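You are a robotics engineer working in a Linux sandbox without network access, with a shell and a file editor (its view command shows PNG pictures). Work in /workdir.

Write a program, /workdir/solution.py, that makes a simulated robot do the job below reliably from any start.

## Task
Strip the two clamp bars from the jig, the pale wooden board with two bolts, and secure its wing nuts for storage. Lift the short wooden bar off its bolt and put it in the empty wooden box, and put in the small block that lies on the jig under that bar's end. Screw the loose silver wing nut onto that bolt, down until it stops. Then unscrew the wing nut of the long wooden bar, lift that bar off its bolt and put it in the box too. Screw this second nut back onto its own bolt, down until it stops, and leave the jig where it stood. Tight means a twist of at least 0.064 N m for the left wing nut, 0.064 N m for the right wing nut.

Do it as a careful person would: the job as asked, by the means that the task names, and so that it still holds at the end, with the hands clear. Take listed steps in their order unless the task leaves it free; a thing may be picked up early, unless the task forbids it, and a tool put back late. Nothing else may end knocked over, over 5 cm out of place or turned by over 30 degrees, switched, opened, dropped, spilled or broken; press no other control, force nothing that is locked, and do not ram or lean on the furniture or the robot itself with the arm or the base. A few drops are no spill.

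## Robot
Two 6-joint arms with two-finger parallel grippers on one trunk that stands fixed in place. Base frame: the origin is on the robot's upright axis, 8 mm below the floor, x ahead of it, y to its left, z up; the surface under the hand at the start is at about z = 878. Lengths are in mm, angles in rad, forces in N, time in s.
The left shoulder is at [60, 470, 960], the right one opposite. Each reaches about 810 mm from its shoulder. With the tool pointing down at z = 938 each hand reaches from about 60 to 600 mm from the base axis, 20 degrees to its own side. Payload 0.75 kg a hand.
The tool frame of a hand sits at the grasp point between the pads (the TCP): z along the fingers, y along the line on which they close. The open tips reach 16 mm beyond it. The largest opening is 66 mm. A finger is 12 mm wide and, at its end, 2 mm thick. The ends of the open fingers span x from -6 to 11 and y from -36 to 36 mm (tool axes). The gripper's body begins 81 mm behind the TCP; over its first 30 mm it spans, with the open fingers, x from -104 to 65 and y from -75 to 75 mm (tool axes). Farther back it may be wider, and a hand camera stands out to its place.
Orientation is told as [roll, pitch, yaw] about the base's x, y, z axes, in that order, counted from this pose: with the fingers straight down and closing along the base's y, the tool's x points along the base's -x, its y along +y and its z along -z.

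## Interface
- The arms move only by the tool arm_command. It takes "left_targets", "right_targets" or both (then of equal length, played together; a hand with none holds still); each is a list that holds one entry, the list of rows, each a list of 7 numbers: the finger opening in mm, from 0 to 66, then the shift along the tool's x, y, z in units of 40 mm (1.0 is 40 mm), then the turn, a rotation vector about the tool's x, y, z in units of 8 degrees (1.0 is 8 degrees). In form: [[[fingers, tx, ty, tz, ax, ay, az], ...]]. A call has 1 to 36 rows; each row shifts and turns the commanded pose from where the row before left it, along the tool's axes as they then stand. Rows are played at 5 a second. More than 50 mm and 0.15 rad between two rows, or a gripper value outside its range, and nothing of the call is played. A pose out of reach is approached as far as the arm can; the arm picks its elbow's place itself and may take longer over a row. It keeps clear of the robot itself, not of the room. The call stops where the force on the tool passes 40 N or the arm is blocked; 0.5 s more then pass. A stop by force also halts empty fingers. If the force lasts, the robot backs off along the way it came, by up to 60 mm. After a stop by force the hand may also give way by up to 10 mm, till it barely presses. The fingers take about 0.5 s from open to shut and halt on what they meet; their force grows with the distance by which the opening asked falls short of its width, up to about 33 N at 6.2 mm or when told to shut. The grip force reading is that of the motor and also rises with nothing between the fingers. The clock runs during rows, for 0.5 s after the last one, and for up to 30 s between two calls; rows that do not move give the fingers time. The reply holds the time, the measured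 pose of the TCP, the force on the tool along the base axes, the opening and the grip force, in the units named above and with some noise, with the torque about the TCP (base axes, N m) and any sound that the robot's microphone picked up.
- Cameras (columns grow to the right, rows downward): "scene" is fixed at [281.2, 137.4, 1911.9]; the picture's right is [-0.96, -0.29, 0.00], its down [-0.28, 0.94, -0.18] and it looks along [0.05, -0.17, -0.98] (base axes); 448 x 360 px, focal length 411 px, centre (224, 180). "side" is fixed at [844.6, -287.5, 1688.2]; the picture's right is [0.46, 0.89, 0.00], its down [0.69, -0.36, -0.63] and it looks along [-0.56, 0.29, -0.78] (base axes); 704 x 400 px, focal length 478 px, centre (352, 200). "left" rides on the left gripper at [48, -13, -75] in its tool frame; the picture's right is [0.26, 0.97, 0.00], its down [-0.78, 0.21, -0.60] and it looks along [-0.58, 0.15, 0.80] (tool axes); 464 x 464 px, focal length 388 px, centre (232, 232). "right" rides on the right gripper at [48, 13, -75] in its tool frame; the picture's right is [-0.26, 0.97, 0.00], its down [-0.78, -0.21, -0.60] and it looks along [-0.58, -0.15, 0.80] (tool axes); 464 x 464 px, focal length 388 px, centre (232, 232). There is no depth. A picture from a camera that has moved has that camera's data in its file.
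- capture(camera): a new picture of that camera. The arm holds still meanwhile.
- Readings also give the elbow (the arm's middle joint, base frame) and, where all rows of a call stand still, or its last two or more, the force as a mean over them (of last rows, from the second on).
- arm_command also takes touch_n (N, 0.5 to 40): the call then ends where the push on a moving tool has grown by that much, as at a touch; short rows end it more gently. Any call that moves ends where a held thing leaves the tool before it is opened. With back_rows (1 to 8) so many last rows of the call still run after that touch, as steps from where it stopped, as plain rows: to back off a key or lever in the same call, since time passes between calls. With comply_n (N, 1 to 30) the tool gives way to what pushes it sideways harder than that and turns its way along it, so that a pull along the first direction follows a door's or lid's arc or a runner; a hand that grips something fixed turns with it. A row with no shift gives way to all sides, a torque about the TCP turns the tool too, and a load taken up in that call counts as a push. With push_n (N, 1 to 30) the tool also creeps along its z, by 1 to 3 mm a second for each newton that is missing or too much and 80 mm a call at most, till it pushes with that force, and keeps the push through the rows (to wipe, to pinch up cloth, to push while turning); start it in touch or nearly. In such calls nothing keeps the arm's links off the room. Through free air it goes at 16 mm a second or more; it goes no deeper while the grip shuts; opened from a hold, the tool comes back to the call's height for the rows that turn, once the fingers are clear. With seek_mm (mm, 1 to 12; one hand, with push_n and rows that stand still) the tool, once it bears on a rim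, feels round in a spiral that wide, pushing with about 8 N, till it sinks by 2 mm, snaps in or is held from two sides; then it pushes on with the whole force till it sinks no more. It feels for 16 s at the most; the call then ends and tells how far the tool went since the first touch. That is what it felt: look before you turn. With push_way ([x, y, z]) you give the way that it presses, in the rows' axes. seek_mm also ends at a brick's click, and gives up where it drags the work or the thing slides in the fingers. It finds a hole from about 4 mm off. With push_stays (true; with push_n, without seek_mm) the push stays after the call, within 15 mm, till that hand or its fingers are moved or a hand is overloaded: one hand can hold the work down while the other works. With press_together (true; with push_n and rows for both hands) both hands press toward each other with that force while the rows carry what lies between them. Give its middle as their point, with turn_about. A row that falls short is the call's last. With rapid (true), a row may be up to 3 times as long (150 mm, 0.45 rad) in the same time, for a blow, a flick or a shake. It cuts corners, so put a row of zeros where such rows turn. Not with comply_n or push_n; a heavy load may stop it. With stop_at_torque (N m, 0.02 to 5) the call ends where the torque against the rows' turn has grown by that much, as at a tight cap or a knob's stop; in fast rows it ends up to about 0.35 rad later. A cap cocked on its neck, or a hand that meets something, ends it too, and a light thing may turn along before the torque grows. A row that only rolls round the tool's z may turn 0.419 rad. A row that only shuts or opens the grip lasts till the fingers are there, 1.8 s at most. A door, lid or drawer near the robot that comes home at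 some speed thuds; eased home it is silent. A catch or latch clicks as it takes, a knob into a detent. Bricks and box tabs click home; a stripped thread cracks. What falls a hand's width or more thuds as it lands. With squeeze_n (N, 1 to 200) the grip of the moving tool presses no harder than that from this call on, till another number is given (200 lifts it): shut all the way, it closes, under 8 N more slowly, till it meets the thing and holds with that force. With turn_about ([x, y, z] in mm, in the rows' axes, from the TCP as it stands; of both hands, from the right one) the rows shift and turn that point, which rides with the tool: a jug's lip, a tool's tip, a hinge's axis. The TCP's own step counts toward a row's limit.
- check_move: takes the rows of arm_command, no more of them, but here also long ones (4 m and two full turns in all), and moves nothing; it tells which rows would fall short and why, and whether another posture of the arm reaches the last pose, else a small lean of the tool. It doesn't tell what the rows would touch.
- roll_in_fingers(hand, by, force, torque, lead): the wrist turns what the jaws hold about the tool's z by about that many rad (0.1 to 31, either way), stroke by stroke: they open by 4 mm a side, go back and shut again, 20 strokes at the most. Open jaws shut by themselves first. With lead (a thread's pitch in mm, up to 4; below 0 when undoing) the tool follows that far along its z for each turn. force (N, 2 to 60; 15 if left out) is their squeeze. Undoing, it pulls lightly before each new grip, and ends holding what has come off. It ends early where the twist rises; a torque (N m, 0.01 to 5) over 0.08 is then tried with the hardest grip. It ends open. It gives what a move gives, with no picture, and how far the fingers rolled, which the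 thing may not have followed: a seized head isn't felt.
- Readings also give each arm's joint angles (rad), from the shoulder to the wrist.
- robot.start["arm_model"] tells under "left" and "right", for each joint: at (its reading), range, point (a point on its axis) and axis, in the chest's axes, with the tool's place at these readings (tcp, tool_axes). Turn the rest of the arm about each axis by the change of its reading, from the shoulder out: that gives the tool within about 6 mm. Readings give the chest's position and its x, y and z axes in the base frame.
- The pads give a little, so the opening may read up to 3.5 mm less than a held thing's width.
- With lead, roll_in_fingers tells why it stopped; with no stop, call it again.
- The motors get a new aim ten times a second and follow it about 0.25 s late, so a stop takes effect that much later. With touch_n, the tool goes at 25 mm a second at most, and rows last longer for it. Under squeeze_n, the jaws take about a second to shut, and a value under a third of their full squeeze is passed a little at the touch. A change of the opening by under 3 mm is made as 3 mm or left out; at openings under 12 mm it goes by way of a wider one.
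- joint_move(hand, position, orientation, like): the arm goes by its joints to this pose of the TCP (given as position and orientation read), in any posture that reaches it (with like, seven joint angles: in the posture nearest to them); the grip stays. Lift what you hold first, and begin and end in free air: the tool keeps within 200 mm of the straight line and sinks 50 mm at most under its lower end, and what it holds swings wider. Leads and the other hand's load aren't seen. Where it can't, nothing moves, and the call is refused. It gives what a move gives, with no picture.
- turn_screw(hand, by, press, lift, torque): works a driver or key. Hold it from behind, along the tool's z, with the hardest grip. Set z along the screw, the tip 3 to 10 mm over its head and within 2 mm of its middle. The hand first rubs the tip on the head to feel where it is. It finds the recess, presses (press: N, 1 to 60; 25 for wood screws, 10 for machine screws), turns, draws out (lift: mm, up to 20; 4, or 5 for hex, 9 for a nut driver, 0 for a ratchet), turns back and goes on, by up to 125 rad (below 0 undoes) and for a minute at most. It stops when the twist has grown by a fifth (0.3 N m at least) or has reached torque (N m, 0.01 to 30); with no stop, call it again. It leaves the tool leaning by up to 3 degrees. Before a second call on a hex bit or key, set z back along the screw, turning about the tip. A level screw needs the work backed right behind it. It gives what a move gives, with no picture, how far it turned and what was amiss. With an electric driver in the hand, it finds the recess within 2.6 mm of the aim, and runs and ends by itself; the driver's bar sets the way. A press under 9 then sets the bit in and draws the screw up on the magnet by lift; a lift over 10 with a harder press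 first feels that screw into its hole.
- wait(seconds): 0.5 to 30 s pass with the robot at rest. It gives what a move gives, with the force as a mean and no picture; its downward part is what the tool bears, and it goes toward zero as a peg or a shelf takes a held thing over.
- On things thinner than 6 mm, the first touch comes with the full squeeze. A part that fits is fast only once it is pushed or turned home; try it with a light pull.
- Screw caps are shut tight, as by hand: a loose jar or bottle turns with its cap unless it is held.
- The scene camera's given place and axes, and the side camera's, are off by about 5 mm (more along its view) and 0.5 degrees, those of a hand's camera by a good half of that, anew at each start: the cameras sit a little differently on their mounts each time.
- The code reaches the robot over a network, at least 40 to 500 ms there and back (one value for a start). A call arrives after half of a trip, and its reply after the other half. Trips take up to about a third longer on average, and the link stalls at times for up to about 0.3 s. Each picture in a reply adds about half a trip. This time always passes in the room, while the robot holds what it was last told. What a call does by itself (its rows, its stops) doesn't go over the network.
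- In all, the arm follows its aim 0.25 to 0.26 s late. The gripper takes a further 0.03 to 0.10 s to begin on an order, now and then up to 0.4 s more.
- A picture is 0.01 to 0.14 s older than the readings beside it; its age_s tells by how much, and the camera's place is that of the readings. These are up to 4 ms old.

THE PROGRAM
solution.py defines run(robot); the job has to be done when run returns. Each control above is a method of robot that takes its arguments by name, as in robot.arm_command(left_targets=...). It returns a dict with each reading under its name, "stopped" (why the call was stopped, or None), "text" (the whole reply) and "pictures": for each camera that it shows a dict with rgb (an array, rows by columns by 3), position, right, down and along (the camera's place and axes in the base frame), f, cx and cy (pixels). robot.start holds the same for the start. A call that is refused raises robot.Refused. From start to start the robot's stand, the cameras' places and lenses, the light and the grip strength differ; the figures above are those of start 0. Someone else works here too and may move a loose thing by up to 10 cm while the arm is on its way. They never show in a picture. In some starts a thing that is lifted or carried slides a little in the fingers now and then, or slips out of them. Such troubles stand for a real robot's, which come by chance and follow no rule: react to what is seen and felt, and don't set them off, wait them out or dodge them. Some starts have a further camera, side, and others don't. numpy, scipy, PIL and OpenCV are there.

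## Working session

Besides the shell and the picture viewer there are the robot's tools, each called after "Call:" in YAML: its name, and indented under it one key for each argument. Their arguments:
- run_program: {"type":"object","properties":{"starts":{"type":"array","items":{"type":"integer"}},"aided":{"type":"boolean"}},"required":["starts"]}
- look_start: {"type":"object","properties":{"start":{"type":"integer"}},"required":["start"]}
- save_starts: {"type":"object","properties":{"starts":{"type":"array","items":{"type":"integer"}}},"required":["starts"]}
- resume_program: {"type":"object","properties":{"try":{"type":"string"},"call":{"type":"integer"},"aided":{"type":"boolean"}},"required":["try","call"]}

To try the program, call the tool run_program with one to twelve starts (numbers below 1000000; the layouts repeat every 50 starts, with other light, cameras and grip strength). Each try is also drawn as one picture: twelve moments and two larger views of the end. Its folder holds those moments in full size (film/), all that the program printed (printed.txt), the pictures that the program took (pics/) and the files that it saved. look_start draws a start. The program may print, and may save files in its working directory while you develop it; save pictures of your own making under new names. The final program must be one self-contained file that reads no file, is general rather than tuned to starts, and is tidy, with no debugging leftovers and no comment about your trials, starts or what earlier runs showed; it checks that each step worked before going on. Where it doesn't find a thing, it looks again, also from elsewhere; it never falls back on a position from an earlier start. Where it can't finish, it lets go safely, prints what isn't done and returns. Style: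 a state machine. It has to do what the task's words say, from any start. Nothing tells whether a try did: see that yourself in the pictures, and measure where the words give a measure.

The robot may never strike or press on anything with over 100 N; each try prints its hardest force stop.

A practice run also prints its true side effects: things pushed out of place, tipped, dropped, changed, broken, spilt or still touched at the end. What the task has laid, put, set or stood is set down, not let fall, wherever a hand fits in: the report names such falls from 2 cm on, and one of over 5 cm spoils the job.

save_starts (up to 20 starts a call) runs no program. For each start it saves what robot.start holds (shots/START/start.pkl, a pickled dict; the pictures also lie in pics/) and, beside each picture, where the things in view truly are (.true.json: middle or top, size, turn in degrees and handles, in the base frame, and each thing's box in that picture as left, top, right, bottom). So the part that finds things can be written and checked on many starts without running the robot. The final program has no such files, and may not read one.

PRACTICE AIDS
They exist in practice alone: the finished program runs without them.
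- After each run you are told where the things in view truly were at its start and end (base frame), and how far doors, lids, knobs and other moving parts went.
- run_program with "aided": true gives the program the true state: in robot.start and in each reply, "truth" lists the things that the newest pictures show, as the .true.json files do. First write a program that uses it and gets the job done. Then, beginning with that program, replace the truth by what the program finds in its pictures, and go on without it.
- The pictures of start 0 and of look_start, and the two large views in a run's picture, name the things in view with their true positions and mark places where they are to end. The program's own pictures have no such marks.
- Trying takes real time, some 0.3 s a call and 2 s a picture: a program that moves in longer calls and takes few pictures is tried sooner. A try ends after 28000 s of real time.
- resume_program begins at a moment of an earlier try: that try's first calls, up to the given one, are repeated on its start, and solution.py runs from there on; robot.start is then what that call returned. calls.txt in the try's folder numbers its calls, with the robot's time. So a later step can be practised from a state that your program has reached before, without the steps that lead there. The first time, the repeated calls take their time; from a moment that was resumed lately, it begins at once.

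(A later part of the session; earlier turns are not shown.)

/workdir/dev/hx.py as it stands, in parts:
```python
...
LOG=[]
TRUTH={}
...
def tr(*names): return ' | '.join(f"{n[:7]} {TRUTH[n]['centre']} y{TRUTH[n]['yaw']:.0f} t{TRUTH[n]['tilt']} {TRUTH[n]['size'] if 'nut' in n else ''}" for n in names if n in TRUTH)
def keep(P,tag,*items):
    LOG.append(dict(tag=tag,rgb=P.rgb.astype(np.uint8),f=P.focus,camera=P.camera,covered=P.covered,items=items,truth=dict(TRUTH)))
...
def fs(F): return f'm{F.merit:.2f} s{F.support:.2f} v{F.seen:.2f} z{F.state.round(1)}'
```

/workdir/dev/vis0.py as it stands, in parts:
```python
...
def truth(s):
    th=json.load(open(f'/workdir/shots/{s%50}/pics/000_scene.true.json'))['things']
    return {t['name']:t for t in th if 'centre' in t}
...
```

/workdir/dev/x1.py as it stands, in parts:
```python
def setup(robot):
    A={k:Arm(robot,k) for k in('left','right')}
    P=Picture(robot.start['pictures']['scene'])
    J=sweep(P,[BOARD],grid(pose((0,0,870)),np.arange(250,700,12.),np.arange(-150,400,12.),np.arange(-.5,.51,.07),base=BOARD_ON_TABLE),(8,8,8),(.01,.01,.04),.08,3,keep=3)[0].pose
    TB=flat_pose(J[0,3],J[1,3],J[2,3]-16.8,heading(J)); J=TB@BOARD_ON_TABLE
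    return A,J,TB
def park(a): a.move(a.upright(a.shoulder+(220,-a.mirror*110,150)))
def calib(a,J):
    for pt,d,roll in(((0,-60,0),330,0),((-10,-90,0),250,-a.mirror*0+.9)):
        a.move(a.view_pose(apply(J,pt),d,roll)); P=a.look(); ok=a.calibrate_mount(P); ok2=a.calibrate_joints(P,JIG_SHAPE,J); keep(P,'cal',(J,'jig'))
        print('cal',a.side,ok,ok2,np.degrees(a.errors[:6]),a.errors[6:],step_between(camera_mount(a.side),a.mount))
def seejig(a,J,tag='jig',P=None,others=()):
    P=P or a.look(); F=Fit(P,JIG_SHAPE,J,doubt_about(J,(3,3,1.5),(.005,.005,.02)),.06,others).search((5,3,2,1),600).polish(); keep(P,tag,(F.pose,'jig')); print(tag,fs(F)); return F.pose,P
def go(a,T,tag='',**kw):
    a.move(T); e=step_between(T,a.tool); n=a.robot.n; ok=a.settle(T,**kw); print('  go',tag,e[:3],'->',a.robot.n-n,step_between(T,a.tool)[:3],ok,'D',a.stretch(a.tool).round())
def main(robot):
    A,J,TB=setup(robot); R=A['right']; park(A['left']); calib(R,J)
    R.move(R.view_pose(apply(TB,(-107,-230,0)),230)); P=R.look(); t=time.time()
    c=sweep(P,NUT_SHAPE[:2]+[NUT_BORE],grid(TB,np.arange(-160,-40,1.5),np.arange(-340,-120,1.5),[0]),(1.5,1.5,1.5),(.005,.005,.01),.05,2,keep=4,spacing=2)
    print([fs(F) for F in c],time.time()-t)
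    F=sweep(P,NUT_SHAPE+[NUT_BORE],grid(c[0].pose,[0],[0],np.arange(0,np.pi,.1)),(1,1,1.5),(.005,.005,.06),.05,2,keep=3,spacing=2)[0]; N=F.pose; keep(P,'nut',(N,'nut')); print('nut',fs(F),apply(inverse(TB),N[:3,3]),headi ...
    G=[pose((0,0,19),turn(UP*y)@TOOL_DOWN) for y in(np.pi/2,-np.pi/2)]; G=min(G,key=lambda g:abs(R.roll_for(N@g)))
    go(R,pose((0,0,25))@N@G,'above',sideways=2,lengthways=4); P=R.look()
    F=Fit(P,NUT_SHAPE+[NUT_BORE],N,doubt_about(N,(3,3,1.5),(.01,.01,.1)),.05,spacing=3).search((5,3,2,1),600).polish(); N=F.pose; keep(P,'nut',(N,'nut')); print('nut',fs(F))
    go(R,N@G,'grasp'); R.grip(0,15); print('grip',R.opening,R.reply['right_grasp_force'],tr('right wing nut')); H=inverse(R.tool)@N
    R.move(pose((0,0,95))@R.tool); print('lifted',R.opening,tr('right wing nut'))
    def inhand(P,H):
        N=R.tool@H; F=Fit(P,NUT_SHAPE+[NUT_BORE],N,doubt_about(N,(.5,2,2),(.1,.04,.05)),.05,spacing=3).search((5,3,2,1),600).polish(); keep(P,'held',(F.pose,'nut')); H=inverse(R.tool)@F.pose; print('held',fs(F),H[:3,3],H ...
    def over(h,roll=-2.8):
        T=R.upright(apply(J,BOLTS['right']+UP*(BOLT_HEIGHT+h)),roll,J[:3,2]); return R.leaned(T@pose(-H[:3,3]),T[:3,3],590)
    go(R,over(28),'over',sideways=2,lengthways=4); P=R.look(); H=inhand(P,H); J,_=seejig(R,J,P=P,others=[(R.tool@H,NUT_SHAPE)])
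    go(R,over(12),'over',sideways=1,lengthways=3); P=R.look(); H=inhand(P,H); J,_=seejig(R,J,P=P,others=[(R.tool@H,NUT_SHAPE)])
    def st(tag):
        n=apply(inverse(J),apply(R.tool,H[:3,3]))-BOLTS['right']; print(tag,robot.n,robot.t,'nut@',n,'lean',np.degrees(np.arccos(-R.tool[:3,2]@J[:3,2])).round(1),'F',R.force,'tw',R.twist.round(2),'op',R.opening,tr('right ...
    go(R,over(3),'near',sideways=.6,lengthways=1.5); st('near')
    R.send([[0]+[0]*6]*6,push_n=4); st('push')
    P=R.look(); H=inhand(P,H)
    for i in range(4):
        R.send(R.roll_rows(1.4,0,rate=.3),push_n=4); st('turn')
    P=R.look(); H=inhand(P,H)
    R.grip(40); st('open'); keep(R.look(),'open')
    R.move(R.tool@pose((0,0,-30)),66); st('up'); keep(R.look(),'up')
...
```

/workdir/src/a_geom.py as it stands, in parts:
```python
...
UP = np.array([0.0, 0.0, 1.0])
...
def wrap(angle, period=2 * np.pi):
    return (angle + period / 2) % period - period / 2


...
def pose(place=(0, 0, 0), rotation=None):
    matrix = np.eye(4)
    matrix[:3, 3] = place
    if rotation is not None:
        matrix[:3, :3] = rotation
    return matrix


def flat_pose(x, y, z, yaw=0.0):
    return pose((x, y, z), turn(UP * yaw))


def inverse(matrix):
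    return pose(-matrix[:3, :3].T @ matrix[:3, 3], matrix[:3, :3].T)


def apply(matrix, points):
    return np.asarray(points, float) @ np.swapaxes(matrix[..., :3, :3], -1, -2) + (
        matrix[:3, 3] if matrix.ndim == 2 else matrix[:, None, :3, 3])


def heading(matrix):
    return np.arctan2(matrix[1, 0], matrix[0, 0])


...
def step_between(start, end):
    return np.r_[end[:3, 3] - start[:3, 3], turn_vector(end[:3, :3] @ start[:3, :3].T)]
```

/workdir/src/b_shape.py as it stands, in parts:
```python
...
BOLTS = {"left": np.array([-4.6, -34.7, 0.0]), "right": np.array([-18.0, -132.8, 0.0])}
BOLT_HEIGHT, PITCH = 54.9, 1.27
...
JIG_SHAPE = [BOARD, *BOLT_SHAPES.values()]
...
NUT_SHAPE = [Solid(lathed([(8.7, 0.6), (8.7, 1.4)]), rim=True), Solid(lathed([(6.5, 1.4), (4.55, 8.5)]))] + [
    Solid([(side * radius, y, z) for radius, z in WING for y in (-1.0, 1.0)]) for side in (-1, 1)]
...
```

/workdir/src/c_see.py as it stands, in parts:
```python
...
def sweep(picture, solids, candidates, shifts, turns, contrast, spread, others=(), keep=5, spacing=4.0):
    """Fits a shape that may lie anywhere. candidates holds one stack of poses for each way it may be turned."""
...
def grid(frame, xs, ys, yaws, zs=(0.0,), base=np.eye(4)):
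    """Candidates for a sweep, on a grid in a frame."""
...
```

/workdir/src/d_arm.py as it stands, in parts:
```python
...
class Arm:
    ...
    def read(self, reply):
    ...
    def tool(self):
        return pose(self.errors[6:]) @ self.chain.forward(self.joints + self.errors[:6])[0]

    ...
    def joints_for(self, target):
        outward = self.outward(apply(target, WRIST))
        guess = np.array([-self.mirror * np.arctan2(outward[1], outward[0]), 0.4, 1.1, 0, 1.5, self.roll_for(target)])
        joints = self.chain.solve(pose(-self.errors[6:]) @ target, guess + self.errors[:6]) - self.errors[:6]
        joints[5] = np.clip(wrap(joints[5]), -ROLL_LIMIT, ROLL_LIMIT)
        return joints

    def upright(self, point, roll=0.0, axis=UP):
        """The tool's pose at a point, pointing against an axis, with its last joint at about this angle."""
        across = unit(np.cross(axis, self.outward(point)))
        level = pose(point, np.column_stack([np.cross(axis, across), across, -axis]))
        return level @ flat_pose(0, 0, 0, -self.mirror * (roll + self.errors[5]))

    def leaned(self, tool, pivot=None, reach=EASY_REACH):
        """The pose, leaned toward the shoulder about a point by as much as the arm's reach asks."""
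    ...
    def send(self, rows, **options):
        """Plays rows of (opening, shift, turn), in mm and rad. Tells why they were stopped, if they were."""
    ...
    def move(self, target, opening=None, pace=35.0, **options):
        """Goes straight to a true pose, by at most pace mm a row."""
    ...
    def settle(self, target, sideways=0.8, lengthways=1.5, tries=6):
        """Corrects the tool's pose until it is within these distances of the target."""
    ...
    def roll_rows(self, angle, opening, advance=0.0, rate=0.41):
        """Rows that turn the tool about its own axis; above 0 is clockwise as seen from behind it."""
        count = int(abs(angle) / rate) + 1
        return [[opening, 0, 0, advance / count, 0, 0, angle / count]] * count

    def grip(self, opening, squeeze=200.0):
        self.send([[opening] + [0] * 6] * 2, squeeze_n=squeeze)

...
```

Call:
run_program:
  starts: [18,26,27,16]
  aided: true

```text
start 18: the program ran to its end; ended at 63 s after 35 calls; force stops 0; side effects: none; picture: runs/010_start18/film.png
truly, at the start (base frame, mm): short hold-down bar middle [358.0, -45.0, 896.0], turned -35.0 degrees; kit box top [385.0, -243.0, 867.0], turned -94.0 degrees; heel block middle [371.0, -71.0, 885.0], turned -63.0 degrees; small parts jig middle [383.0, 88.0, 897.0], turned -94.0 degrees; long hold-down bar middle [373.0, 56.0, 884.0], turned -40.0 degrees; left wing nut middle [375.0, 54.0, 913.0], turned -94.0 degrees; right wing nut middle [261.0, -135.0, 870.0], turned -94.0 degrees; kit box middle [385.0, -243.0, 892.0], turned -94.0 degrees; pine offcut middle [526.0, -319.0, 873.0], turned 141.0 degrees; pine offcut middle [527.0, -367.0, 869.0], turned -13.0 degrees; pine offcut middle [515.0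, -412.0, 869.0], turned -137.0 degrees
truly, at the end (base frame, mm): short hold-down bar middle [357.0, -45.0, 896.0], turned -35.0 degrees; kit box top [385.0, -243.0, 867.0], turned -94.0 degrees; heel block middle [369.0, -71.0, 885.0], turned -64.0 degrees; small parts jig middle [382.0, 88.0, 897.0], turned -94.0 degrees; long hold-down bar middle [372.0, 57.0, 884.0], turned -40.0 degrees; right wing nut middle [351.0, -43.0, 938.0], turned 162.0 degrees; left wing nut middle [373.0, 54.0, 913.0], turned -94.0 degrees; kit box middle [385.0, -243.0, 892.0], turned -94.0 degrees; pine offcut middle [526.0, -319.0, 873.0], turned 141.0 degrees; table insert middle [696.0, -83.0, 857.0], turned -94.0 degrees; pine offcut middle [527.0, -367.0, 869.0], turned -13.0 degrees; pine offcut middle [515.0, -412.0, 869.0], turned -137.0 degrees
4   -1.19] 1.648852857225811 0.8039388656616211
  go above [-2.54 -1.58 -4.83] -> 1 [-0.56 -1.17 -2.92] True D 416.0
nut m0.41 s0.56 v1.00 z[-0.7 -0.2  1.1  0.   0.   0.4]
  go grasp [-0.84 -0.76  1.66] -> 2 [ 0.49  0.32 -0.66] True D 408.0
grip 28.4 12.6 right w [261.0, -135.0, 870.0] y-94 t0 [30.0, 17.0, 16.0]
lifted 28.4 right w [261.0, -136.0, 967.0] y-94 t0 [30.0, 17.0, 16.0]
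  go over [ 0.81  0.73 -8.18] -> 1 [ 0.79  0.21 -1.3 ] True D 553.0
held m0.43 s0.65 v0.88 z[ 0.3 -0.3 -0.4 -0.1 -0.2  0.2] [-0.15 -0.11 18.8 ] [ 0.   -0.01 -1.  ]
jig m0.08 s0.52 v0.20 z[-0.4 -0.4 -0.   0.1  0.5 -0.1]
  go over [0.22 0.75 2.85] -> 0 [0.22 0.75 2.85] True D 547.0
held m0.43 s0.66 v0.87 z[ 0.1  0.1  0.2 -0.  -0.1  0.1] [ 0.01 -0.05 18.35] [ 0.01 -0.01 -1.  ]
jig m0.07 s0.49 v0.19 z[ 0.1 -0.1 -0.2 -0.   0.4 -0. ]
  go near [ 0.07 -0.78  0.38] -> 3 [ 0.18 -0.57 -0.7 ] True D 542.0
near 24 48.6 nut@ [ 0.14 -0.55 57.19] lean 0.0 F [4.5 5.9 2.8] tw 0.04 op 28.4 right w [353.0, -43.0, 941.0] y119 t7 [30.0, 17.0, 16.0] | small p [383.0, 88.0, 897.0] y-94 t5 
push 25 50.5 nut@ [-1.44 -0.25 48.58] lean 0.2 F [ 6.1 11.6 10.3] tw -0.02 op 26.1 right w [350.0, -44.0, 939.0] y118 t4 [30.0, 17.0, 16.0] | small p [381.0, 87.0, 897.0] y-94 t5 
held m0.41 s0.66 v0.83 z[ 0.2 -0.4  2.7  0.   0.1 -0.3] [-0.66 -0.03 12.89] [ 0.01 -0.01 -1.  ]
turn 27 53.0 nut@ [-1.4  -0.22 50.57] lean 0.4 F [0.5 1.9 6.2] tw -0.04 op 25.1 right w [351.0, -44.0, 939.0] y40 t4 [30.0, 17.0, 16.0] | small p [381.0, 87.0, 897.0] y-94 t5 
turn 28 54.7 nut@ [-0.54  0.61 48.07] lean 0.7 F [5.  5.6 9.7] tw -0.02 op 25.1 right w [351.0, -43.0, 938.0] y-38 t4 [30.0, 17.0, 16.0] | small p [382.0, 87.0, 897.0] y-94 t5 
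turn 29 56.5 nut@ [-0.09 -0.1  47.35] lean 0.7 F [ 1.   1.2 10. ] tw -0.01 op 24.4 right w [351.0, -43.0, 938.0] y-118 t5 [30.0, 17.0, 16.0] | small p [382.0, 88.0, 897.0] y-94 t5 
turn 30 58.3 nut@ [-0.59 -0.38 46.42] lean 0.8 F [ 5.2  9.7 17.2] tw -0.02 op 24.4 right w [351.0, -43.0, 938.0] y162 t5 [30.0, 17.0, 16.0] | small p [382.0, 88.0, 897.0] y-94 t5 
held m0.36 s0.52 v0.80 z[-0.7 -0.2  3.4 -0.2  0.4  1.1] [-1.06 -0.44  6.06] [ 0.03  0.   -1.  ]
open 32 61.1 nut@ [-1.44 -0.07 51.87] lean 0.9 F [1.9 3.4 1. ] tw 0.01 op 40.3 right w [351.0, -43.0, 938.0] y162 t5 [30.0, 17.0, 16.0] | small p [382.0, 88.0, 897.0] y-94 t5 
up 34 62.9 nut@ [-1.16 -2.65 73.13] lean 0.2 F [ 0.2 -0.6 -8.6] tw -0.01 op 66.0 right w [351.0, -43.0, 938.0] y162 t5 [30.0, 17.0, 16.0] | small p [382.0, 88.0, 897.0] y-94 t5

start 26: the program ran to its end; ended at 56 s after 34 calls; force stops 0; side effects: none; picture: runs/010_start26/film.png
truly, at the start (base frame, mm): short hold-down bar middle [389.0, -35.0, 895.0], turned -35.0 degrees; kit box top [417.0, -233.0, 866.0], turned -93.0 degrees; heel block middle [402.0, -61.0, 885.0], turned -63.0 degrees; small parts jig middle [413.0, 98.0, 896.0], turned -93.0 degrees; long hold-down bar middle [403.0, 66.0, 883.0], turned -40.0 degrees; left wing nut middle [405.0, 63.0, 912.0], turned -93.0 degrees; kit box middle [417.0, -233.0, 891.0], turned -93.0 degrees; right wing nut middle [293.0, -126.0, 869.0], turned -93.0 degrees; pine offcut middle [556.0, -311.0, 868.0], turned -128.0 degrees; pine offcut middle [560.0, -356.0, 868.0], turned -12.0 degrees; pine offcut middle [546.0, -399.0, 871.0], turned -137.0 degrees
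truly, at the end (base frame, mm): short hold-down bar middle [392.0, -35.0, 895.0], turned -34.0 degrees; kit box top [417.0, -233.0, 866.0], turned -93.0 degrees; heel block middle [405.0, -61.0, 885.0], turned -62.0 degrees; small parts jig middle [414.0, 98.0, 896.0], turned -93.0 degrees; long hold-down bar middle [405.0, 67.0, 883.0], turned -39.0 degrees; right wing nut middle [387.0, -33.0, 937.0], turned -161.0 degrees; left wing nut middle [406.0, 64.0, 912.0], turned -93.0 degrees; kit box middle [417.0, -233.0, 891.0], turned -93.0 degrees; pine offcut middle [556.0, -311.0, 868.0], turned -128.0 degrees; table insert middle [726.0, -70.0, 856.0], turned -93.0 degrees; pine offcut middle [560.0, -356.0, 868.0], turned -12.0 degrees; pine offcut middle [546.0, -399.0, 871.0], turned -137.0 degrees
0.59 v1.00 z[-0.3  0.2  0.3 -0.6 -0.2  0.2]
  go grasp [0.07 0.8  1.33] -> 2 [ 0.03 -0.73 -1.32] True D 422.0
grip 28.4 13.0 right w [292.0, -125.0, 869.0] y-93 t0 [30.0, 17.0, 16.0]
lifted 28.4 right w [290.0, -127.0, 963.0] y-93 t0 [30.0, 17.0, 16.0]
  go over [ 1.52 -0.14 -5.85] -> 1 [ 0.94 -0.33 -2.62] True D 571.0
held m0.40 s0.60 v0.88 z[ 0.4 -0.4 -1.4  0.  -0.5  0.2] [-0.77  0.01 21.62] [-0.   -0.02 -1.  ]
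jig m0.08 s0.46 v0.20 z[-0.2 -0.4  0.2 -0.2 -0.1  0.1]
  go over [-0.89 -0.31  1.23] -> 0 [-0.89 -0.31  1.23] True D 565.0
held m0.41 s0.64 v0.88 z[-0.   0.   0.  -0.   0.1  0.1] [-0.76 -0.01 21.53] [-0.   -0.02 -1.  ]
jig m0.07 s0.52 v0.19 z[ 0.  -0.2 -0.2  0.5  0.4 -0.1]
  go near [-0.86  0.7   1.69] -> 2 [ 0.27 -0.1   0.94] True D 562.0
near 23 42.3 nut@ [ 0.39 -0.01 58.81] lean 0.2 F [3.4 5.7 6.3] tw -0.07 op 28.4 right w [384.0, -33.0, 944.0] y112 t5 [30.0, 17.0, 16.0] | small p [413.0, 98.0, 896.0] y-93 t5 
push 24 44.1 nut@ [ 1.18  1.44 49.71] lean 0.6 F [ 4.6  7.6 12.6] tw -0.04 op 28.4 right w [385.0, -32.0, 938.0] y112 t5 [30.0, 17.0, 16.0] | small p [413.0, 99.0, 896.0] y-93 t5 
held m0.44 s0.69 v0.88 z[ 0.3 -0.5  1.4 -0.2 -0.  -0.2] [-1.85  0.1  18.77] [ 0.02 -0.02 -1.  ]
turn 26 46.6 nut@ [-0.39  2.69 46.46] lean 0.4 F [0.2 1.2 7.2] tw -0.02 op 25.9 right w [384.0, -30.0, 938.0] y36 t5 [30.0, 17.0, 16.0] | small p [413.0, 101.0, 896.0] y-93 t5 
turn 27 48.8 nut@ [ 2.04  4.55 44.08] lean 0.7 F [-2.5 -2.8  5.9] tw -0.06 op 25.4 right w [386.0, -29.0, 938.0] y-42 t4 [30.0, 17.0, 16.0] | small p [414.0, 102.0, 896.0] y-93 t4 
  ! 28 50.7 ['stopped in row 5 (right hand): the held thing left the tool; the commanded pose is now the measured one']
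turn 28 50.7 nut@ [ 1.25  3.13 33.3 ] lean 0.5 F [-8.  -9.5 -3. ] tw 0.02 op 14.2 right w [389.0, -32.0, 937.0] y-84 t4 [30.0, 17.0, 16.0] | small p [416.0, 100.0, 896.0] y-92 t4 
turn 29 52.8 nut@ [ 3.4   4.67 31.55] lean 1.6 F [1.9 1.7 1.9] tw -0.09 op 13.1 right w [387.0, -33.0, 937.0] y-161 t5 [30.0, 17.0, 16.0] | small p [414.0, 98.0, 896.0] y-93 t5 
held m0.06 s0.24 v0.50 z[-0.4 -1.6  0.4  0.2 -0.6 -0.7] [-4.96 -0.1  17.96] [ 0.   -0.05 -1.  ]
open 31 54.4 nut@ [ 0.97  0.21 29.75] lean 1.1 F [5.3 6.6 4.6] tw -0.05 op 40.1 right w [387.0, -33.0, 937.0] y-161 t5 [30.0, 17.0, 16.0] | small p [414.0, 98.0, 896.0] y-93 t5 
up 33 55.8 nut@ [-0.82 -0.71 49.34] lean 0.3 F [-0.1 -1.  -7.9] tw 0.04 op 66.1 right w [387.0, -33.0, 937.0] y-161 t5 [30.0, 17.0, 16.0] | small p [414.0, 98.0, 896.0] y-93 t5

start 27: the program ran to its end; ended at 70 s after 38 calls; force stops 0; side effects: none; picture: runs/010_start27/film.png
truly, at the start (base frame, mm): short hold-down bar middle [344.0, 1.0, 898.0], turned -33.0 degrees; kit box top [376.0, -196.0, 869.0], turned -92.0 degrees; heel block middle [357.0, -25.0, 888.0], turned -62.0 degrees; small parts jig middle [363.0, 135.0, 899.0], turned -92.0 degrees; long hold-down bar middle [355.0, 103.0, 886.0], turned -38.0 degrees; left wing nut middle [356.0, 100.0, 915.0], turned -92.0 degrees; right wing nut middle [249.0, -92.0, 872.0], turned -92.0 degrees; kit box middle [376.0, -196.0, 894.0], turned -92.0 degrees; pine offcut middle [518.0, -270.0, 872.0], turned -127.0 degrees; pine offcut middle [523.0, -315.0, 872.0], turned -11.0 degrees; pine offcut middle [511.0, -358.0, 874.0], turned -135.0 degrees
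truly, at the end (base frame, mm): short hold-down bar middle [344.0, 5.0, 898.0], turned -33.0 degrees; kit box top [376.0, -196.0, 869.0], turned -92.0 degrees; heel block middle [357.0, -21.0, 888.0], turned -62.0 degrees; small parts jig middle [364.0, 139.0, 899.0], turned -92.0 degrees; long hold-down bar middle [355.0, 107.0, 886.0], turned -38.0 degrees; right wing nut middle [339.0, 7.0, 940.0], turned 161.0 degrees; left wing nut middle [357.0, 104.0, 915.0], turned -92.0 degrees; kit box middle [376.0, -196.0, 894.0], turned -92.0 degrees; pine offcut middle [518.0, -270.0, 872.0], turned -127.0 degrees; table insert middle [682.0, -25.0, 859.0], turned -92.0 degrees; pine offcut middle [523.0, -315.0, 872.0], turned -11.0 degrees; pine offcut middle [511.0, -358.0, 874.0], turned -135.0 degrees
29    2.13] 1.764406124916745 0.682927131652832
  go above [-2.27 -1.88 -4.02] -> 2 [ 0.04 -0.38 -1.83] True D 447.0
nut m0.43 s0.63 v1.00 z[ 0.2  0.2 -0.3 -0.3 -0.  -0.5]
  go grasp [-1.05 -2.99 -2.39] -> 5 [0.09 0.71 0.08] True D 441.0
grip 28.6 12.9 right w [250.0, -93.0, 873.0] y-92 t0 [30.0, 17.0, 16.0]
lifted 28.6 right w [248.0, -94.0, 970.0] y-92 t0 [30.0, 17.0, 16.0]
  go over [ 0.74  1.09 -7.87] -> 1 [-0.16 -0.18  0.96] True D 584.0
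held m0.44 s0.63 v0.88 z[-1.2 -0.  -0.4 -0.1 -0.5  0.3] [-1.1   0.29 18.37] [ 0.02 -0.03 -1.  ]
jig m0.08 s0.55 v0.20 z[-0.3  0.  -0.1  0.   0.5  0.1]
  go over [ 0.48 -0.29 -1.9 ] -> 0 [ 0.48 -0.29 -1.9 ] True D 578.0
held m0.45 s0.68 v0.88 z[-0.1 -0.   0.   0.  -0.   0.1] [-1.1   0.26 18.36] [ 0.01 -0.03 -1.  ]
jig m0.08 s0.59 v0.19 z[ 0.   0.1 -0.2 -0.2  0.2  0. ]
  go near [ 0.43 -1.12  1.14] -> 2 [-0.16 -0.12 -0.08] True D 572.0
near 27 53.5 nut@ [-0.14  0.01 57.83] lean 0.4 F [13.3 22.1  3.8] tw -0.07 op 28.6 right w [337.0, 3.0, 944.0] y116 t5 [30.0, 17.0, 16.0] | small p [363.0, 135.0, 899.0] y-92 t5 
push 28 55.6 nut@ [-0.25  1.36 55.23] lean 1.7 F [ 9.5 18.3  9.7] tw -0.03 op 28.6 right w [337.0, 4.0, 941.0] y116 t4 [30.0, 17.0, 16.0] | small p [363.0, 136.0, 899.0] y-92 t5 
held m0.44 s0.72 v0.88 z[ 0.  -0.2 -0.3 -0.2  0.1 -0.1] [-1.48  0.29 18.96] [ 0.04 -0.03 -1.  ]
turn 30 58.2 nut@ [-0.79  2.55 54.17] lean 1.8 F [1.5 2.4 1.4] tw -0.03 op 28.6 right w [337.0, 5.0, 941.0] y36 t4 [30.0, 17.0, 16.0] | small p [363.0, 137.0, 899.0] y-92 t5 
turn 31 60.6 nut@ [ 0.88  5.46 47.69] lean 2.5 F [ 5.9 11.   8.2] tw -0.01 op 26.0 right w [338.0, 6.0, 940.0] y-42 t5 [30.0, 17.0, 16.0] | small p [364.0, 138.0, 899.0] y-92 t5 
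turn 32 63.0 nut@ [ 2.28  5.2  42.96] lean 2.9 F [ 5.   9.7 11.9] tw -0.02 op 24.9 right w [339.0, 7.0, 940.0] y-119 t5 [30.0, 17.0, 16.0] | small p [364.0, 139.0, 899.0] y-92 t5 
turn 33 64.8 nut@ [ 1.21  4.07 40.61] lean 3.1 F [1.9 4.9 8. ] tw -0.02 op 24.4 right w [339.0, 7.0, 940.0] y163 t5 [30.0, 17.0, 16.0] | small p [364.0, 139.0, 899.0] y-92 t5 
held m0.32 s0.42 v0.86 z[-0.1 -2.7  1.1 -0.1 -0.7  1.5] [-6.84  0.26 16.53] [ 0.05 -0.06 -1.  ]
open 35 67.0 nut@ [-1.   -1.12 41.36] lean 2.9 F [-4.6 -8.8 -0.3] tw -0.01 op 40.5 right w [339.0, 7.0, 940.0] y161 t5 [30.0, 17.0, 16.0] | small p [364.0, 139.0, 899.0] y-92 t5 
up 37 68.8 nut@ [-3.6  -4.27 57.96] lean 1.5 F [-1.  -1.5 -8.1] tw 0.01 op 66.0 right w [339.0, 7.0, 940.0] y161 t5 [30.0, 17.0, 16.0] | small p [364.0, 139.0, 899.0] y-92 t5

start 16: the program ran to its end; ended at 61 s after 30 calls; force stops 0; side effects: none; picture: runs/010_start16/film.png
truly, at the start (base frame, mm): short hold-down bar middle [384.0, -57.0, 900.0], turned -35.0 degrees; kit box top [411.0, -256.0, 870.0], turned -93.0 degrees; heel block middle [397.0, -84.0, 889.0], turned -63.0 degrees; small parts jig middle [408.0, 75.0, 900.0], turned -94.0 degrees; long hold-down bar middle [399.0, 44.0, 887.0], turned -40.0 degrees; left wing nut middle [400.0, 41.0, 916.0], turned -94.0 degrees; right wing nut middle [287.0, -148.0, 874.0], turned -93.0 degrees; kit box middle [411.0, -256.0, 895.0], turned -93.0 degrees; pine offcut middle [551.0, -334.0, 873.0], turned -129.0 degrees; pine offcut middle [553.0, -383.0, 875.0], turned -12.0 degrees; pine offcut middle [542.0, -424.0, 873.0], turned -137.0 degrees
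truly, at the end (base frame, mm): short hold-down bar middle [385.0, -56.0, 900.0], turned -35.0 degrees; kit box top [411.0, -256.0, 870.0], turned -93.0 degrees; heel block middle [397.0, -82.0, 889.0], turned -63.0 degrees; small parts jig middle [408.0, 77.0, 900.0], turned -93.0 degrees; long hold-down bar middle [399.0, 45.0, 887.0], turned -40.0 degrees; right wing nut middle [379.0, -54.0, 941.0], turned 164.0 degrees; left wing nut middle [400.0, 43.0, 916.0], turned -93.0 degrees; kit box middle [411.0, -256.0, 895.0], turned -93.0 degrees; pine offcut middle [551.0, -334.0, 873.0], turned -129.0 degrees; table insert middle [721.0, -94.0, 861.0], turned -93.0 degrees; pine offcut middle [553.0, -383.0, 875.0], turned -12.0 degrees; pine offcut middle [542.0, -424.0, 873.0], turned -137.0 degrees
29.23    1.36] 1.6085680923830616 0.8606493473052979
  go above [-0.33 -0.37 -3.61] -> 0 [-0.33 -0.37 -3.61] True D 417.0
nut m0.39 s0.63 v1.00 z[0.1 0.  0.3 0.3 0.2 0.9]
  go grasp [ 0.07 -0.4  -0.73] -> 0 [ 0.07 -0.4  -0.73] True D 412.0
grip 28.6 13.2 right w [287.0, -148.0, 874.0] y-93 t0 [30.0, 17.0, 16.0]
lifted 28.6 right w [285.0, -148.0, 972.0] y-94 t0 [30.0, 17.0, 16.0]
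  go over [-0.32  1.15 -7.21] -> 1 [ 0.02 -0.05 -0.32] True D 558.0
held m0.43 s0.67 v0.88 z[-1.9 -0.5 -0.7 -0.1 -0.5  0.5] [-1.14  0.23 18.37] [ 0.01 -0.03 -1.  ]
jig m0.07 s0.56 v0.19 z[-0.5 -0.   0.1  0.1  0.6  0. ]
  go over [-0.43 -0.   -1.36] -> 0 [-0.43 -0.   -1.36] True D 550.0
held m0.42 s0.69 v0.88 z[-0.1 -0.  -0.   0.  -0.1  0.1] [-1.17  0.18 18.41] [ 0.01 -0.03 -1.  ]
jig m0.07 s0.54 v0.17 z[ 0.2 -0.1 -0.  -0.3  0.2  0. ]
  go near [-0.62 -1.26  1.07] -> 1 [ 0.24 -0.42 -1.02] True D 546.0
near 19 44.6 nut@ [ 0.2  -0.27 56.85] lean 0.4 F [2.5 3.4 6.2] tw -0.04 op 28.6 right w [379.0, -56.0, 945.0] y112 t5 [30.0, 17.0, 16.0] | small p [408.0, 75.0, 900.0] y-94 t5 
push 20 46.7 nut@ [-0.35  0.67 49.71] lean 0.5 F [2.4 3.3 7.2] tw -0.01 op 26.2 right w [378.0, -55.0, 942.0] y112 t5 [30.0, 17.0, 16.0] | small p [408.0, 76.0, 900.0] y-94 t5 
held m0.43 s0.69 v0.84 z[-0.1 -0.4  2.1  0.   0.4 -0.3] [-2.02  0.04 14.1 ] [ 0.01 -0.02 -1.  ]
turn 22 49.6 nut@ [-0.28  2.22 51.69] lean 0.6 F [0.3 1.7 8.3] tw -0.04 op 25.9 right w [379.0, -54.0, 942.0] y33 t5 [30.0, 17.0, 16.0] | small p [408.0, 77.0, 900.0] y-94 t5 
turn 23 51.5 nut@ [ 0.5   3.05 49.82] lean 0.6 F [ 3.   4.6 10. ] tw -0.05 op 25.4 right w [379.0, -53.0, 942.0] y-45 t4 [30.0, 17.0, 16.0] | small p [409.0, 78.0, 900.0] y-94 t5 
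turn 24 53.4 nut@ [ 0.93  2.04 47.36] lean 0.9 F [ 5.4  8.8 11.9] tw 0.0 op 24.8 right w [379.0, -54.0, 941.0] y-123 t4 [30.0, 17.0, 16.0] | small p [409.0, 77.0, 900.0] y-93 t5 
turn 25 55.3 nut@ [-0.37  1.36 42.09] lean 1.2 F [2.4 3.8 7.9] tw 0.03 op 23.0 right w [379.0, -54.0, 941.0] y165 t4 [30.0, 17.0, 16.0] | small p [408.0, 77.0, 900.0] y-93 t5 
held m0.32 s0.42 v0.81 z[-0.7 -1.2  2.7  0.4  1.4  2. ] [-4.44 -0.38  8.63] [-0.02  0.04 -1.  ]
open 27 57.7 nut@ [-2.17 -1.   43.4 ] lean 0.7 F [1.6 2.3 4.3] tw -0.03 op 39.7 right w [379.0, -54.0, 941.0] y164 t5 [30.0, 17.0, 16.0] | small p [408.0, 77.0, 900.0] y-93 t5 
up 29 59.8 nut@ [-1.83 -4.26 70.03] lean 0.5 F [ 0.6 -1.  -8.3] tw -0.0 op 65.6 right w [379.0, -54.0, 941.0] y164 t5 [30.0, 17.0, 16.0] | small p [408.0, 77.0, 900.0] y-93 t5
```

```bash
cd /workdir; cat runs/010_start18/printed.txt | cut -c1-260; cat runs/010_start27/printed.txt | cut -c1-260
```

```text
cal right True True [-0.21 -0.08 -0.09  1.03  0.48 -3.09] [ 3.99 -2.36  4.93] [ 0.26 -0.01 -0.95 -0.   -0.    0.  ]
cal right True True [-0.11 -0.24 -0.09  1.02  0.65 -2.97] [ 4.98 -1.56  4.12] [ 0.31 -0.01 -0.84 -0.   -0.    0.  ]
['m0.44 s0.59 v1.00 z[-2.1 -2.9 -1.1  0.1  0.  -0. ]', 'm0.43 s0.62 v1.00 z[ 2.4 -0.6  0.7  0.1  0.1 -0. ]', 'm0.43 s0.62 v1.00 z[-0.4 -0.4  0.1  0.1  0.1 -0. ]', 'm0.43 s0.63 v1.00 z[-1.5  2.3  0.8 -0.   0.  -0. ]'] 0.528510332107544
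nut m0.41 s0.57 v1.00 z[-0.2  0.2  0.3 -0.  -0.1  1.6] [-110.87 -229.04   -1.19] 1.648852857225811 0.8039388656616211
  go above [-2.54 -1.58 -4.83] -> 1 [-0.56 -1.17 -2.92] True D 416.0
nut m0.41 s0.56 v1.00 z[-0.7 -0.2  1.1  0.   0.   0.4]
  go grasp [-0.84 -0.76  1.66] -> 2 [ 0.49  0.32 -0.66] True D 408.0
grip 28.4 12.6 right w [261.0, -135.0, 870.0] y-94 t0 [30.0, 17.0, 16.0]
lifted 28.4 right w [261.0, -136.0, 967.0] y-94 t0 [30.0, 17.0, 16.0]
  go over [ 0.81  0.73 -8.18] -> 1 [ 0.79  0.21 -1.3 ] True D 553.0
held m0.43 s0.65 v0.88 z[ 0.3 -0.3 -0.4 -0.1 -0.2  0.2] [-0.15 -0.11 18.8 ] [ 0.   -0.01 -1.  ]
jig m0.08 s0.52 v0.20 z[-0.4 -0.4 -0.   0.1  0.5 -0.1]
  go over [0.22 0.75 2.85] -> 0 [0.22 0.75 2.85] True D 547.0
held m0.43 s0.66 v0.87 z[ 0.1  0.1  0.2 -0.  -0.1  0.1] [ 0.01 -0.05 18.35] [ 0.01 -0.01 -1.  ]
jig m0.07 s0.49 v0.19 z[ 0.1 -0.1 -0.2 -0.   0.4 -0. ]
  go near [ 0.07 -0.78  0.38] -> 3 [ 0.18 -0.57 -0.7 ] True D 542.0
near 24 48.6 nut@ [ 0.14 -0.55 57.19] lean 0.0 F [4.5 5.9 2.8] tw 0.04 op 28.4 right w [353.0, -43.0, 941.0] y119 t7 [30.0, 17.0, 16.0] | small p [383.0, 88.0, 897.0] y-94 t5 
push 25 50.5 nut@ [-1.44 -0.25 48.58] lean 0.2 F [ 6.1 11.6 10.3] tw -0.02 op 26.1 right w [350.0, -44.0, 939.0] y118 t4 [30.0, 17.0, 16.0] | small p [381.0, 87.0, 897.0] y-94 t5 
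held m0.41 s0.66 v0.83 z[ 0.2 -0.4  2.7  0.   0.1 -0.3] [-0.66 -0.03 12.89] [ 0.01 -0.01 -1.  ]
turn 27 53.0 nut@ [-1.4  -0.22 50.57] lean 0.4 F [0.5 1.9 6.2] tw -0.04 op 25.1 right w [351.0, -44.0, 939.0] y40 t4 [30.0, 17.0, 16.0] | small p [381.0, 87.0, 897.0] y-94 t5 
turn 28 54.7 nut@ [-0.54  0.61 48.07] lean 0.7 F [5.  5.6 9.7] tw -0.02 op 25.1 right w [351.0, -43.0, 938.0] y-38 t4 [30.0, 17.0, 16.0] | small p [382.0, 87.0, 897.0] y-94 t5 
turn 29 56.5 nut@ [-0.09 -0.1  47.35] lean 0.7 F [ 1.   1.2 10. ] tw -0.01 op 24.4 right w [351.0, -43.0, 938.0] y-118 t5 [30.0, 17.0, 16.0] | small p [382.0, 88.0, 897.0] y-94 t5 
turn 30 58.3 nut@ [-0.59 -0.38 46.42] lean 0.8 F [ 5.2  9.7 17.2] tw -0.02 op 24.4 right w [351.0, -43.0, 938.0] y162 t5 [30.0, 17.0, 16.0] | small p [382.0, 88.0, 897.0] y-94 t5 
held m0.36 s0.52 v0.80 z[-0.7 -0.2  3.4 -0.2  0.4  1.1] [-1.06 -0.44  6.06] [ 0.03  0.   -1.  ]
open 32 61.1 nut@ [-1.44 -0.07 51.87] lean 0.9 F [1.9 3.4 1. ] tw 0.01 op 40.3 right w [351.0, -43.0, 938.0] y162 t5 [30.0, 17.0, 16.0] | small p [382.0, 88.0, 897.0] y-94 t5 
up 34 62.9 nut@ [-1.16 -2.65 73.13] lean 0.2 F [ 0.2 -0.6 -8.6] tw -0.01 op 66.0 right w [351.0, -43.0, 938.0] y162 t5 [30.0, 17.0, 16.0] | small p [382.0, 88.0, 897.0] y-94 t5 
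cal right True True [-0.04  0.26 -0.02 -0.25  1.28  4.38] [-4.32  6.38  2.84] [ 3.75  0.73 -0.36  0.    0.    0.  ]
cal right True True [-0.08  0.2   0.   -0.3   1.22  4.34] [-5.18  6.42  2.19] [ 3.75  0.85 -0.27  0.    0.    0.  ]
['m0.47 s0.72 v1.00 z[-1.1  2.9  1.1  0.  -0.  -0. ]', 'm0.46 s0.72 v1.00 z[-0.9  0.2  0.3  0.1 -0.  -0. ]', 'm0.46 s0.72 v1.00 z[ 2.  -0.9  0.7  0.1  0.  -0. ]', 'm0.17 s0.29 v1.00 z[-0.2 -0.6 -0.4  0.  -0.  -0. ]'] 0.38896822929382324
nut m0.41 s0.69 v1.00 z[-0.1  0.1  0.3  0.1 -0.2 -1.8] [-109.22 -229.29    2.13] 1.764406124916745 0.682927131652832
  go above [-2.27 -1.88 -4.02] -> 2 [ 0.04 -0.38 -1.83] True D 447.0
nut m0.43 s0.63 v1.00 z[ 0.2  0.2 -0.3 -0.3 -0.  -0.5]
  go grasp [-1.05 -2.99 -2.39] -> 5 [0.09 0.71 0.08] True D 441.0
grip 28.6 12.9 right w [250.0, -93.0, 873.0] y-92 t0 [30.0, 17.0, 16.0]
lifted 28.6 right w [248.0, -94.0, 970.0] y-92 t0 [30.0, 17.0, 16.0]
  go over [ 0.74  1.09 -7.87] -> 1 [-0.16 -0.18  0.96] True D 584.0
held m0.44 s0.63 v0.88 z[-1.2 -0.  -0.4 -0.1 -0.5  0.3] [-1.1   0.29 18.37] [ 0.02 -0.03 -1.  ]
jig m0.08 s0.55 v0.20 z[-0.3  0.  -0.1  0.   0.5  0.1]
  go over [ 0.48 -0.29 -1.9 ] -> 0 [ 0.48 -0.29 -1.9 ] True D 578.0
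held m0.45 s0.68 v0.88 z[-0.1 -0.   0.   0.  -0.   0.1] [-1.1   0.26 18.36] [ 0.01 -0.03 -1.  ]
jig m0.08 s0.59 v0.19 z[ 0.   0.1 -0.2 -0.2  0.2  0. ]
  go near [ 0.43 -1.12  1.14] -> 2 [-0.16 -0.12 -0.08] True D 572.0
near 27 53.5 nut@ [-0.14  0.01 57.83] lean 0.4 F [13.3 22.1  3.8] tw -0.07 op 28.6 right w [337.0, 3.0, 944.0] y116 t5 [30.0, 17.0, 16.0] | small p [363.0, 135.0, 899.0] y-92 t5 
push 28 55.6 nut@ [-0.25  1.36 55.23] lean 1.7 F [ 9.5 18.3  9.7] tw -0.03 op 28.6 right w [337.0, 4.0, 941.0] y116 t4 [30.0, 17.0, 16.0] | small p [363.0, 136.0, 899.0] y-92 t5 
held m0.44 s0.72 v0.88 z[ 0.  -0.2 -0.3 -0.2  0.1 -0.1] [-1.48  0.29 18.96] [ 0.04 -0.03 -1.  ]
turn 30 58.2 nut@ [-0.79  2.55 54.17] lean 1.8 F [1.5 2.4 1.4] tw -0.03 op 28.6 right w [337.0, 5.0, 941.0] y36 t4 [30.0, 17.0, 16.0] | small p [363.0, 137.0, 899.0] y-92 t5 
turn 31 60.6 nut@ [ 0.88  5.46 47.69] lean 2.5 F [ 5.9 11.   8.2] tw -0.01 op 26.0 right w [338.0, 6.0, 940.0] y-42 t5 [30.0, 17.0, 16.0] | small p [364.0, 138.0, 899.0] y-92 t5 
turn 32 63.0 nut@ [ 2.28  5.2  42.96] lean 2.9 F [ 5.   9.7 11.9] tw -0.02 op 24.9 right w [339.0, 7.0, 940.0] y-119 t5 [30.0, 17.0, 16.0] | small p [364.0, 139.0, 899.0] y-92 t5 
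turn 33 64.8 nut@ [ 1.21  4.07 40.61] lean 3.1 F [1.9 4.9 8. ] tw -0.02 op 24.4 right w [339.0, 7.0, 940.0] y163 t5 [30.0, 17.0, 16.0] | small p [364.0, 139.0, 899.0] y-92 t5 
held m0.32 s0.42 v0.86 z[-0.1 -2.7  1.1 -0.1 -0.7  1.5] [-6.84  0.26 16.53] [ 0.05 -0.06 -1.  ]
open 35 67.0 nut@ [-1.   -1.12 41.36] lean 2.9 F [-4.6 -8.8 -0.3] tw -0.01 op 40.5 right w [339.0, 7.0, 940.0] y161 t5 [30.0, 17.0, 16.0] | small p [364.0, 139.0, 899.0] y-92 t5 
up 37 68.8 nut@ [-3.6  -4.27 57.96] lean 1.5 F [-1.  -1.5 -8.1] tw 0.01 op 66.0 right w [339.0, 7.0, 940.0] y161 t5 [30.0, 17.0, 16.0] | small p [364.0, 139.0, 899.0] y-92 t5 
```

```bash
cd /workdir; python - <<'E'
import sys; sys.path.insert(0,'dev')
from vis0 import truth
d={tuple(int(v) for v in truth(s)['small parts jig']['centre'][:2]):s for s in range(50)}
print(len(d))
s=open('dev/hx.py').read()
s+=f"IDS={d}\n"+'''def layout(): 
    c=TRUTH['small parts jig']['centre']; return IDS[min(IDS,key=lambda k:abs(k[0]-c[0])+abs(k[1]-c[1]))]
import builtins
_out=open('out.txt','w')
def print(*a): builtins.print(*a,file=_out,flush=True)
'''
open('dev/hx.py','w').write(s)
s=open('dev/x1.py').read()
open('dev/x0.py','w').write(s[:s.index('def main')]+s[s.index('def run'):])
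E
cat > dev/x2.py <<'E'
def seenut(a,J,side,h,hr,others=()):
    J,P=seejig(a,J,others=[(J@pose(BOLTS[side]+UP*h),NUT_SHAPE[:2])]+list(others)); LOG.pop()
    B=J@pose(BOLTS[side]); F=sweep(P,NUT_SHAPE,grid(B,[0],[0],np.arange(0,np.pi,.1),np.arange(h-hr,h+hr+.1,1.)),(.5,.5,1),(.004,.004,.06),.05,2,[(J,JIG_SHAPE[1:])],keep=2,spacing=3)[0]
    keep(P,'nut',(J,'jig'),(F.pose,'nut')); N=inverse(B)@F.pose; print('nut',fs(F),N[:3,3],round(np.degrees(heading(N))%180)); return J,N[2,3],heading(N)
def main(robot):
    A,J,TB=setup(robot); a=A['left']; park(A['right']); calib(a,J); s=layout(); J0=J
    mode,gap,tip={3:('fork',18,4),17:('fork',15,4),30:('fork',13,6),46:('tip',0,3),14:('fork',16,4),35:('fork',16,4)}[s]
    LB=flat_pose(-8.5,-32.3,0,np.radians(-36.2))
    def at(h,roll):
        T=a.upright(apply(J0,BOLTS['left']+UP*(h+tip+16)),roll,J0[:3,2]); return a.leaned(T,apply(J0,BOLTS['left']+UP*(h+10)),590)
    go(a,at(70,0),'above',sideways=2,lengthways=4); J,h,ph=seenut(a,J,'left',27,20); J0=J
    def st(tag):
        n=apply(inverse(J0),apply(a.tool,(0,0,16)))-BOLTS['left']; print(tag,robot.n,robot.t,'tips',n,'h',round(h,1),'q6',a.joints[5].round(2),'F',a.force,'tw',a.twist.round(2),'op',a.opening,tr('left wing nut','small parts jig'))
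    def align(sign):
        # roll at which the wings lie across (fork) or along (tip) the closing line
        T=at(h,0); w=(J@flat_pose(0,0,0,ph))[:3,0]@T[:3,:3]; ang=np.arctan2(w[1],w[0])
        r=wrap(ang-(np.pi/2 if mode=='tip' else 0),np.pi); q=a.joints_for(T@flat_pose(0,0,0,r))[5]
        k=(a.joints_for(T@flat_pose(0,0,0,.1))[5]-a.joints_for(T)[5])/.1
        if q*k*sign>-.4: r-=sign*np.pi if abs(q-k*sign*np.pi)<2.9 else 0
        print('align',r,q,k); return r
    def drive(sign,n,**kw):
        nonlocal h,J,ph
        r=align(sign); go(a,at(h,0)@flat_pose(0,0,0,r),'down',sideways=.7,lengthways=1.5); st('start')
        a.grip(44); first=True
        for i in range(n):
            if mode=='fork':
                play=.65 if first else .3; first=False
                rows=[[gap]+[0]*6]+a.roll_rows(sign*(np.pi+play),gap)+[[gap]+[0]*6,[40]+[0]*6]+a.roll_rows(-sign*(np.pi+.3),40); r+=sign*(play-.3)
                a.send(rows,squeeze_n=200)
            else:
                a.send([[0]+[0]*6]*2+a.roll_rows(sign*np.pi,0)+[[0]+[0]*6,[40]+[0]*6]+a.roll_rows(-sign*np.pi,40),squeeze_n=5)
            h-=sign*PITCH/2
            if i%4==3: st('stroke')
            n0=robot.n; a.settle(at(h,0)@flat_pose(0,0,0,r),1.2,2.5,2)
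        J,h2,ph=seenut(a,J,'left',h,4); print('pred',h,'seen',h2,'jig moved',step_between(J0,J)); h=h2
    drive(-1,12); drive(1,16); drive(1,12)
    drive(1,int((h-12-2.5)/PITCH*2))
    mode0=mode
    r=align(1); go(a,at(h,0)@flat_pose(0,0,0,r),'down',sideways=.7,lengthways=1.5); g=gap if mode=='fork' else 0
    for i in range(9):
        a.send([[g]+[0]*6]*2,squeeze_n=200 if mode=='fork' else 15); play=(.65 if i==0 else .3) if mode=='fork' else 0
        stop=a.send(a.roll_rows(np.pi+play,g,rate=.1),stop_at_torque=.12); st('tight')
        if stop: break
        a.send([[40]+[0]*6]+a.roll_rows(-(np.pi+(.3 if mode=='fork' else 0)),40))
    for i in range(4):
        a.send(a.roll_rows(.04,g)+[[g]+[0]*6]*3); st('more')
    a.grip(44); st('open'); J,h,ph=seenut(a,J,'left',12,3); a.move(a.tool@pose((0,0,-60)))
E
cat src/a_geom.py src/b_shape.py src/c_see.py src/d_arm.py dev/hx.py dev/x0.py dev/x2.py > solution.py
```

```text
50
```

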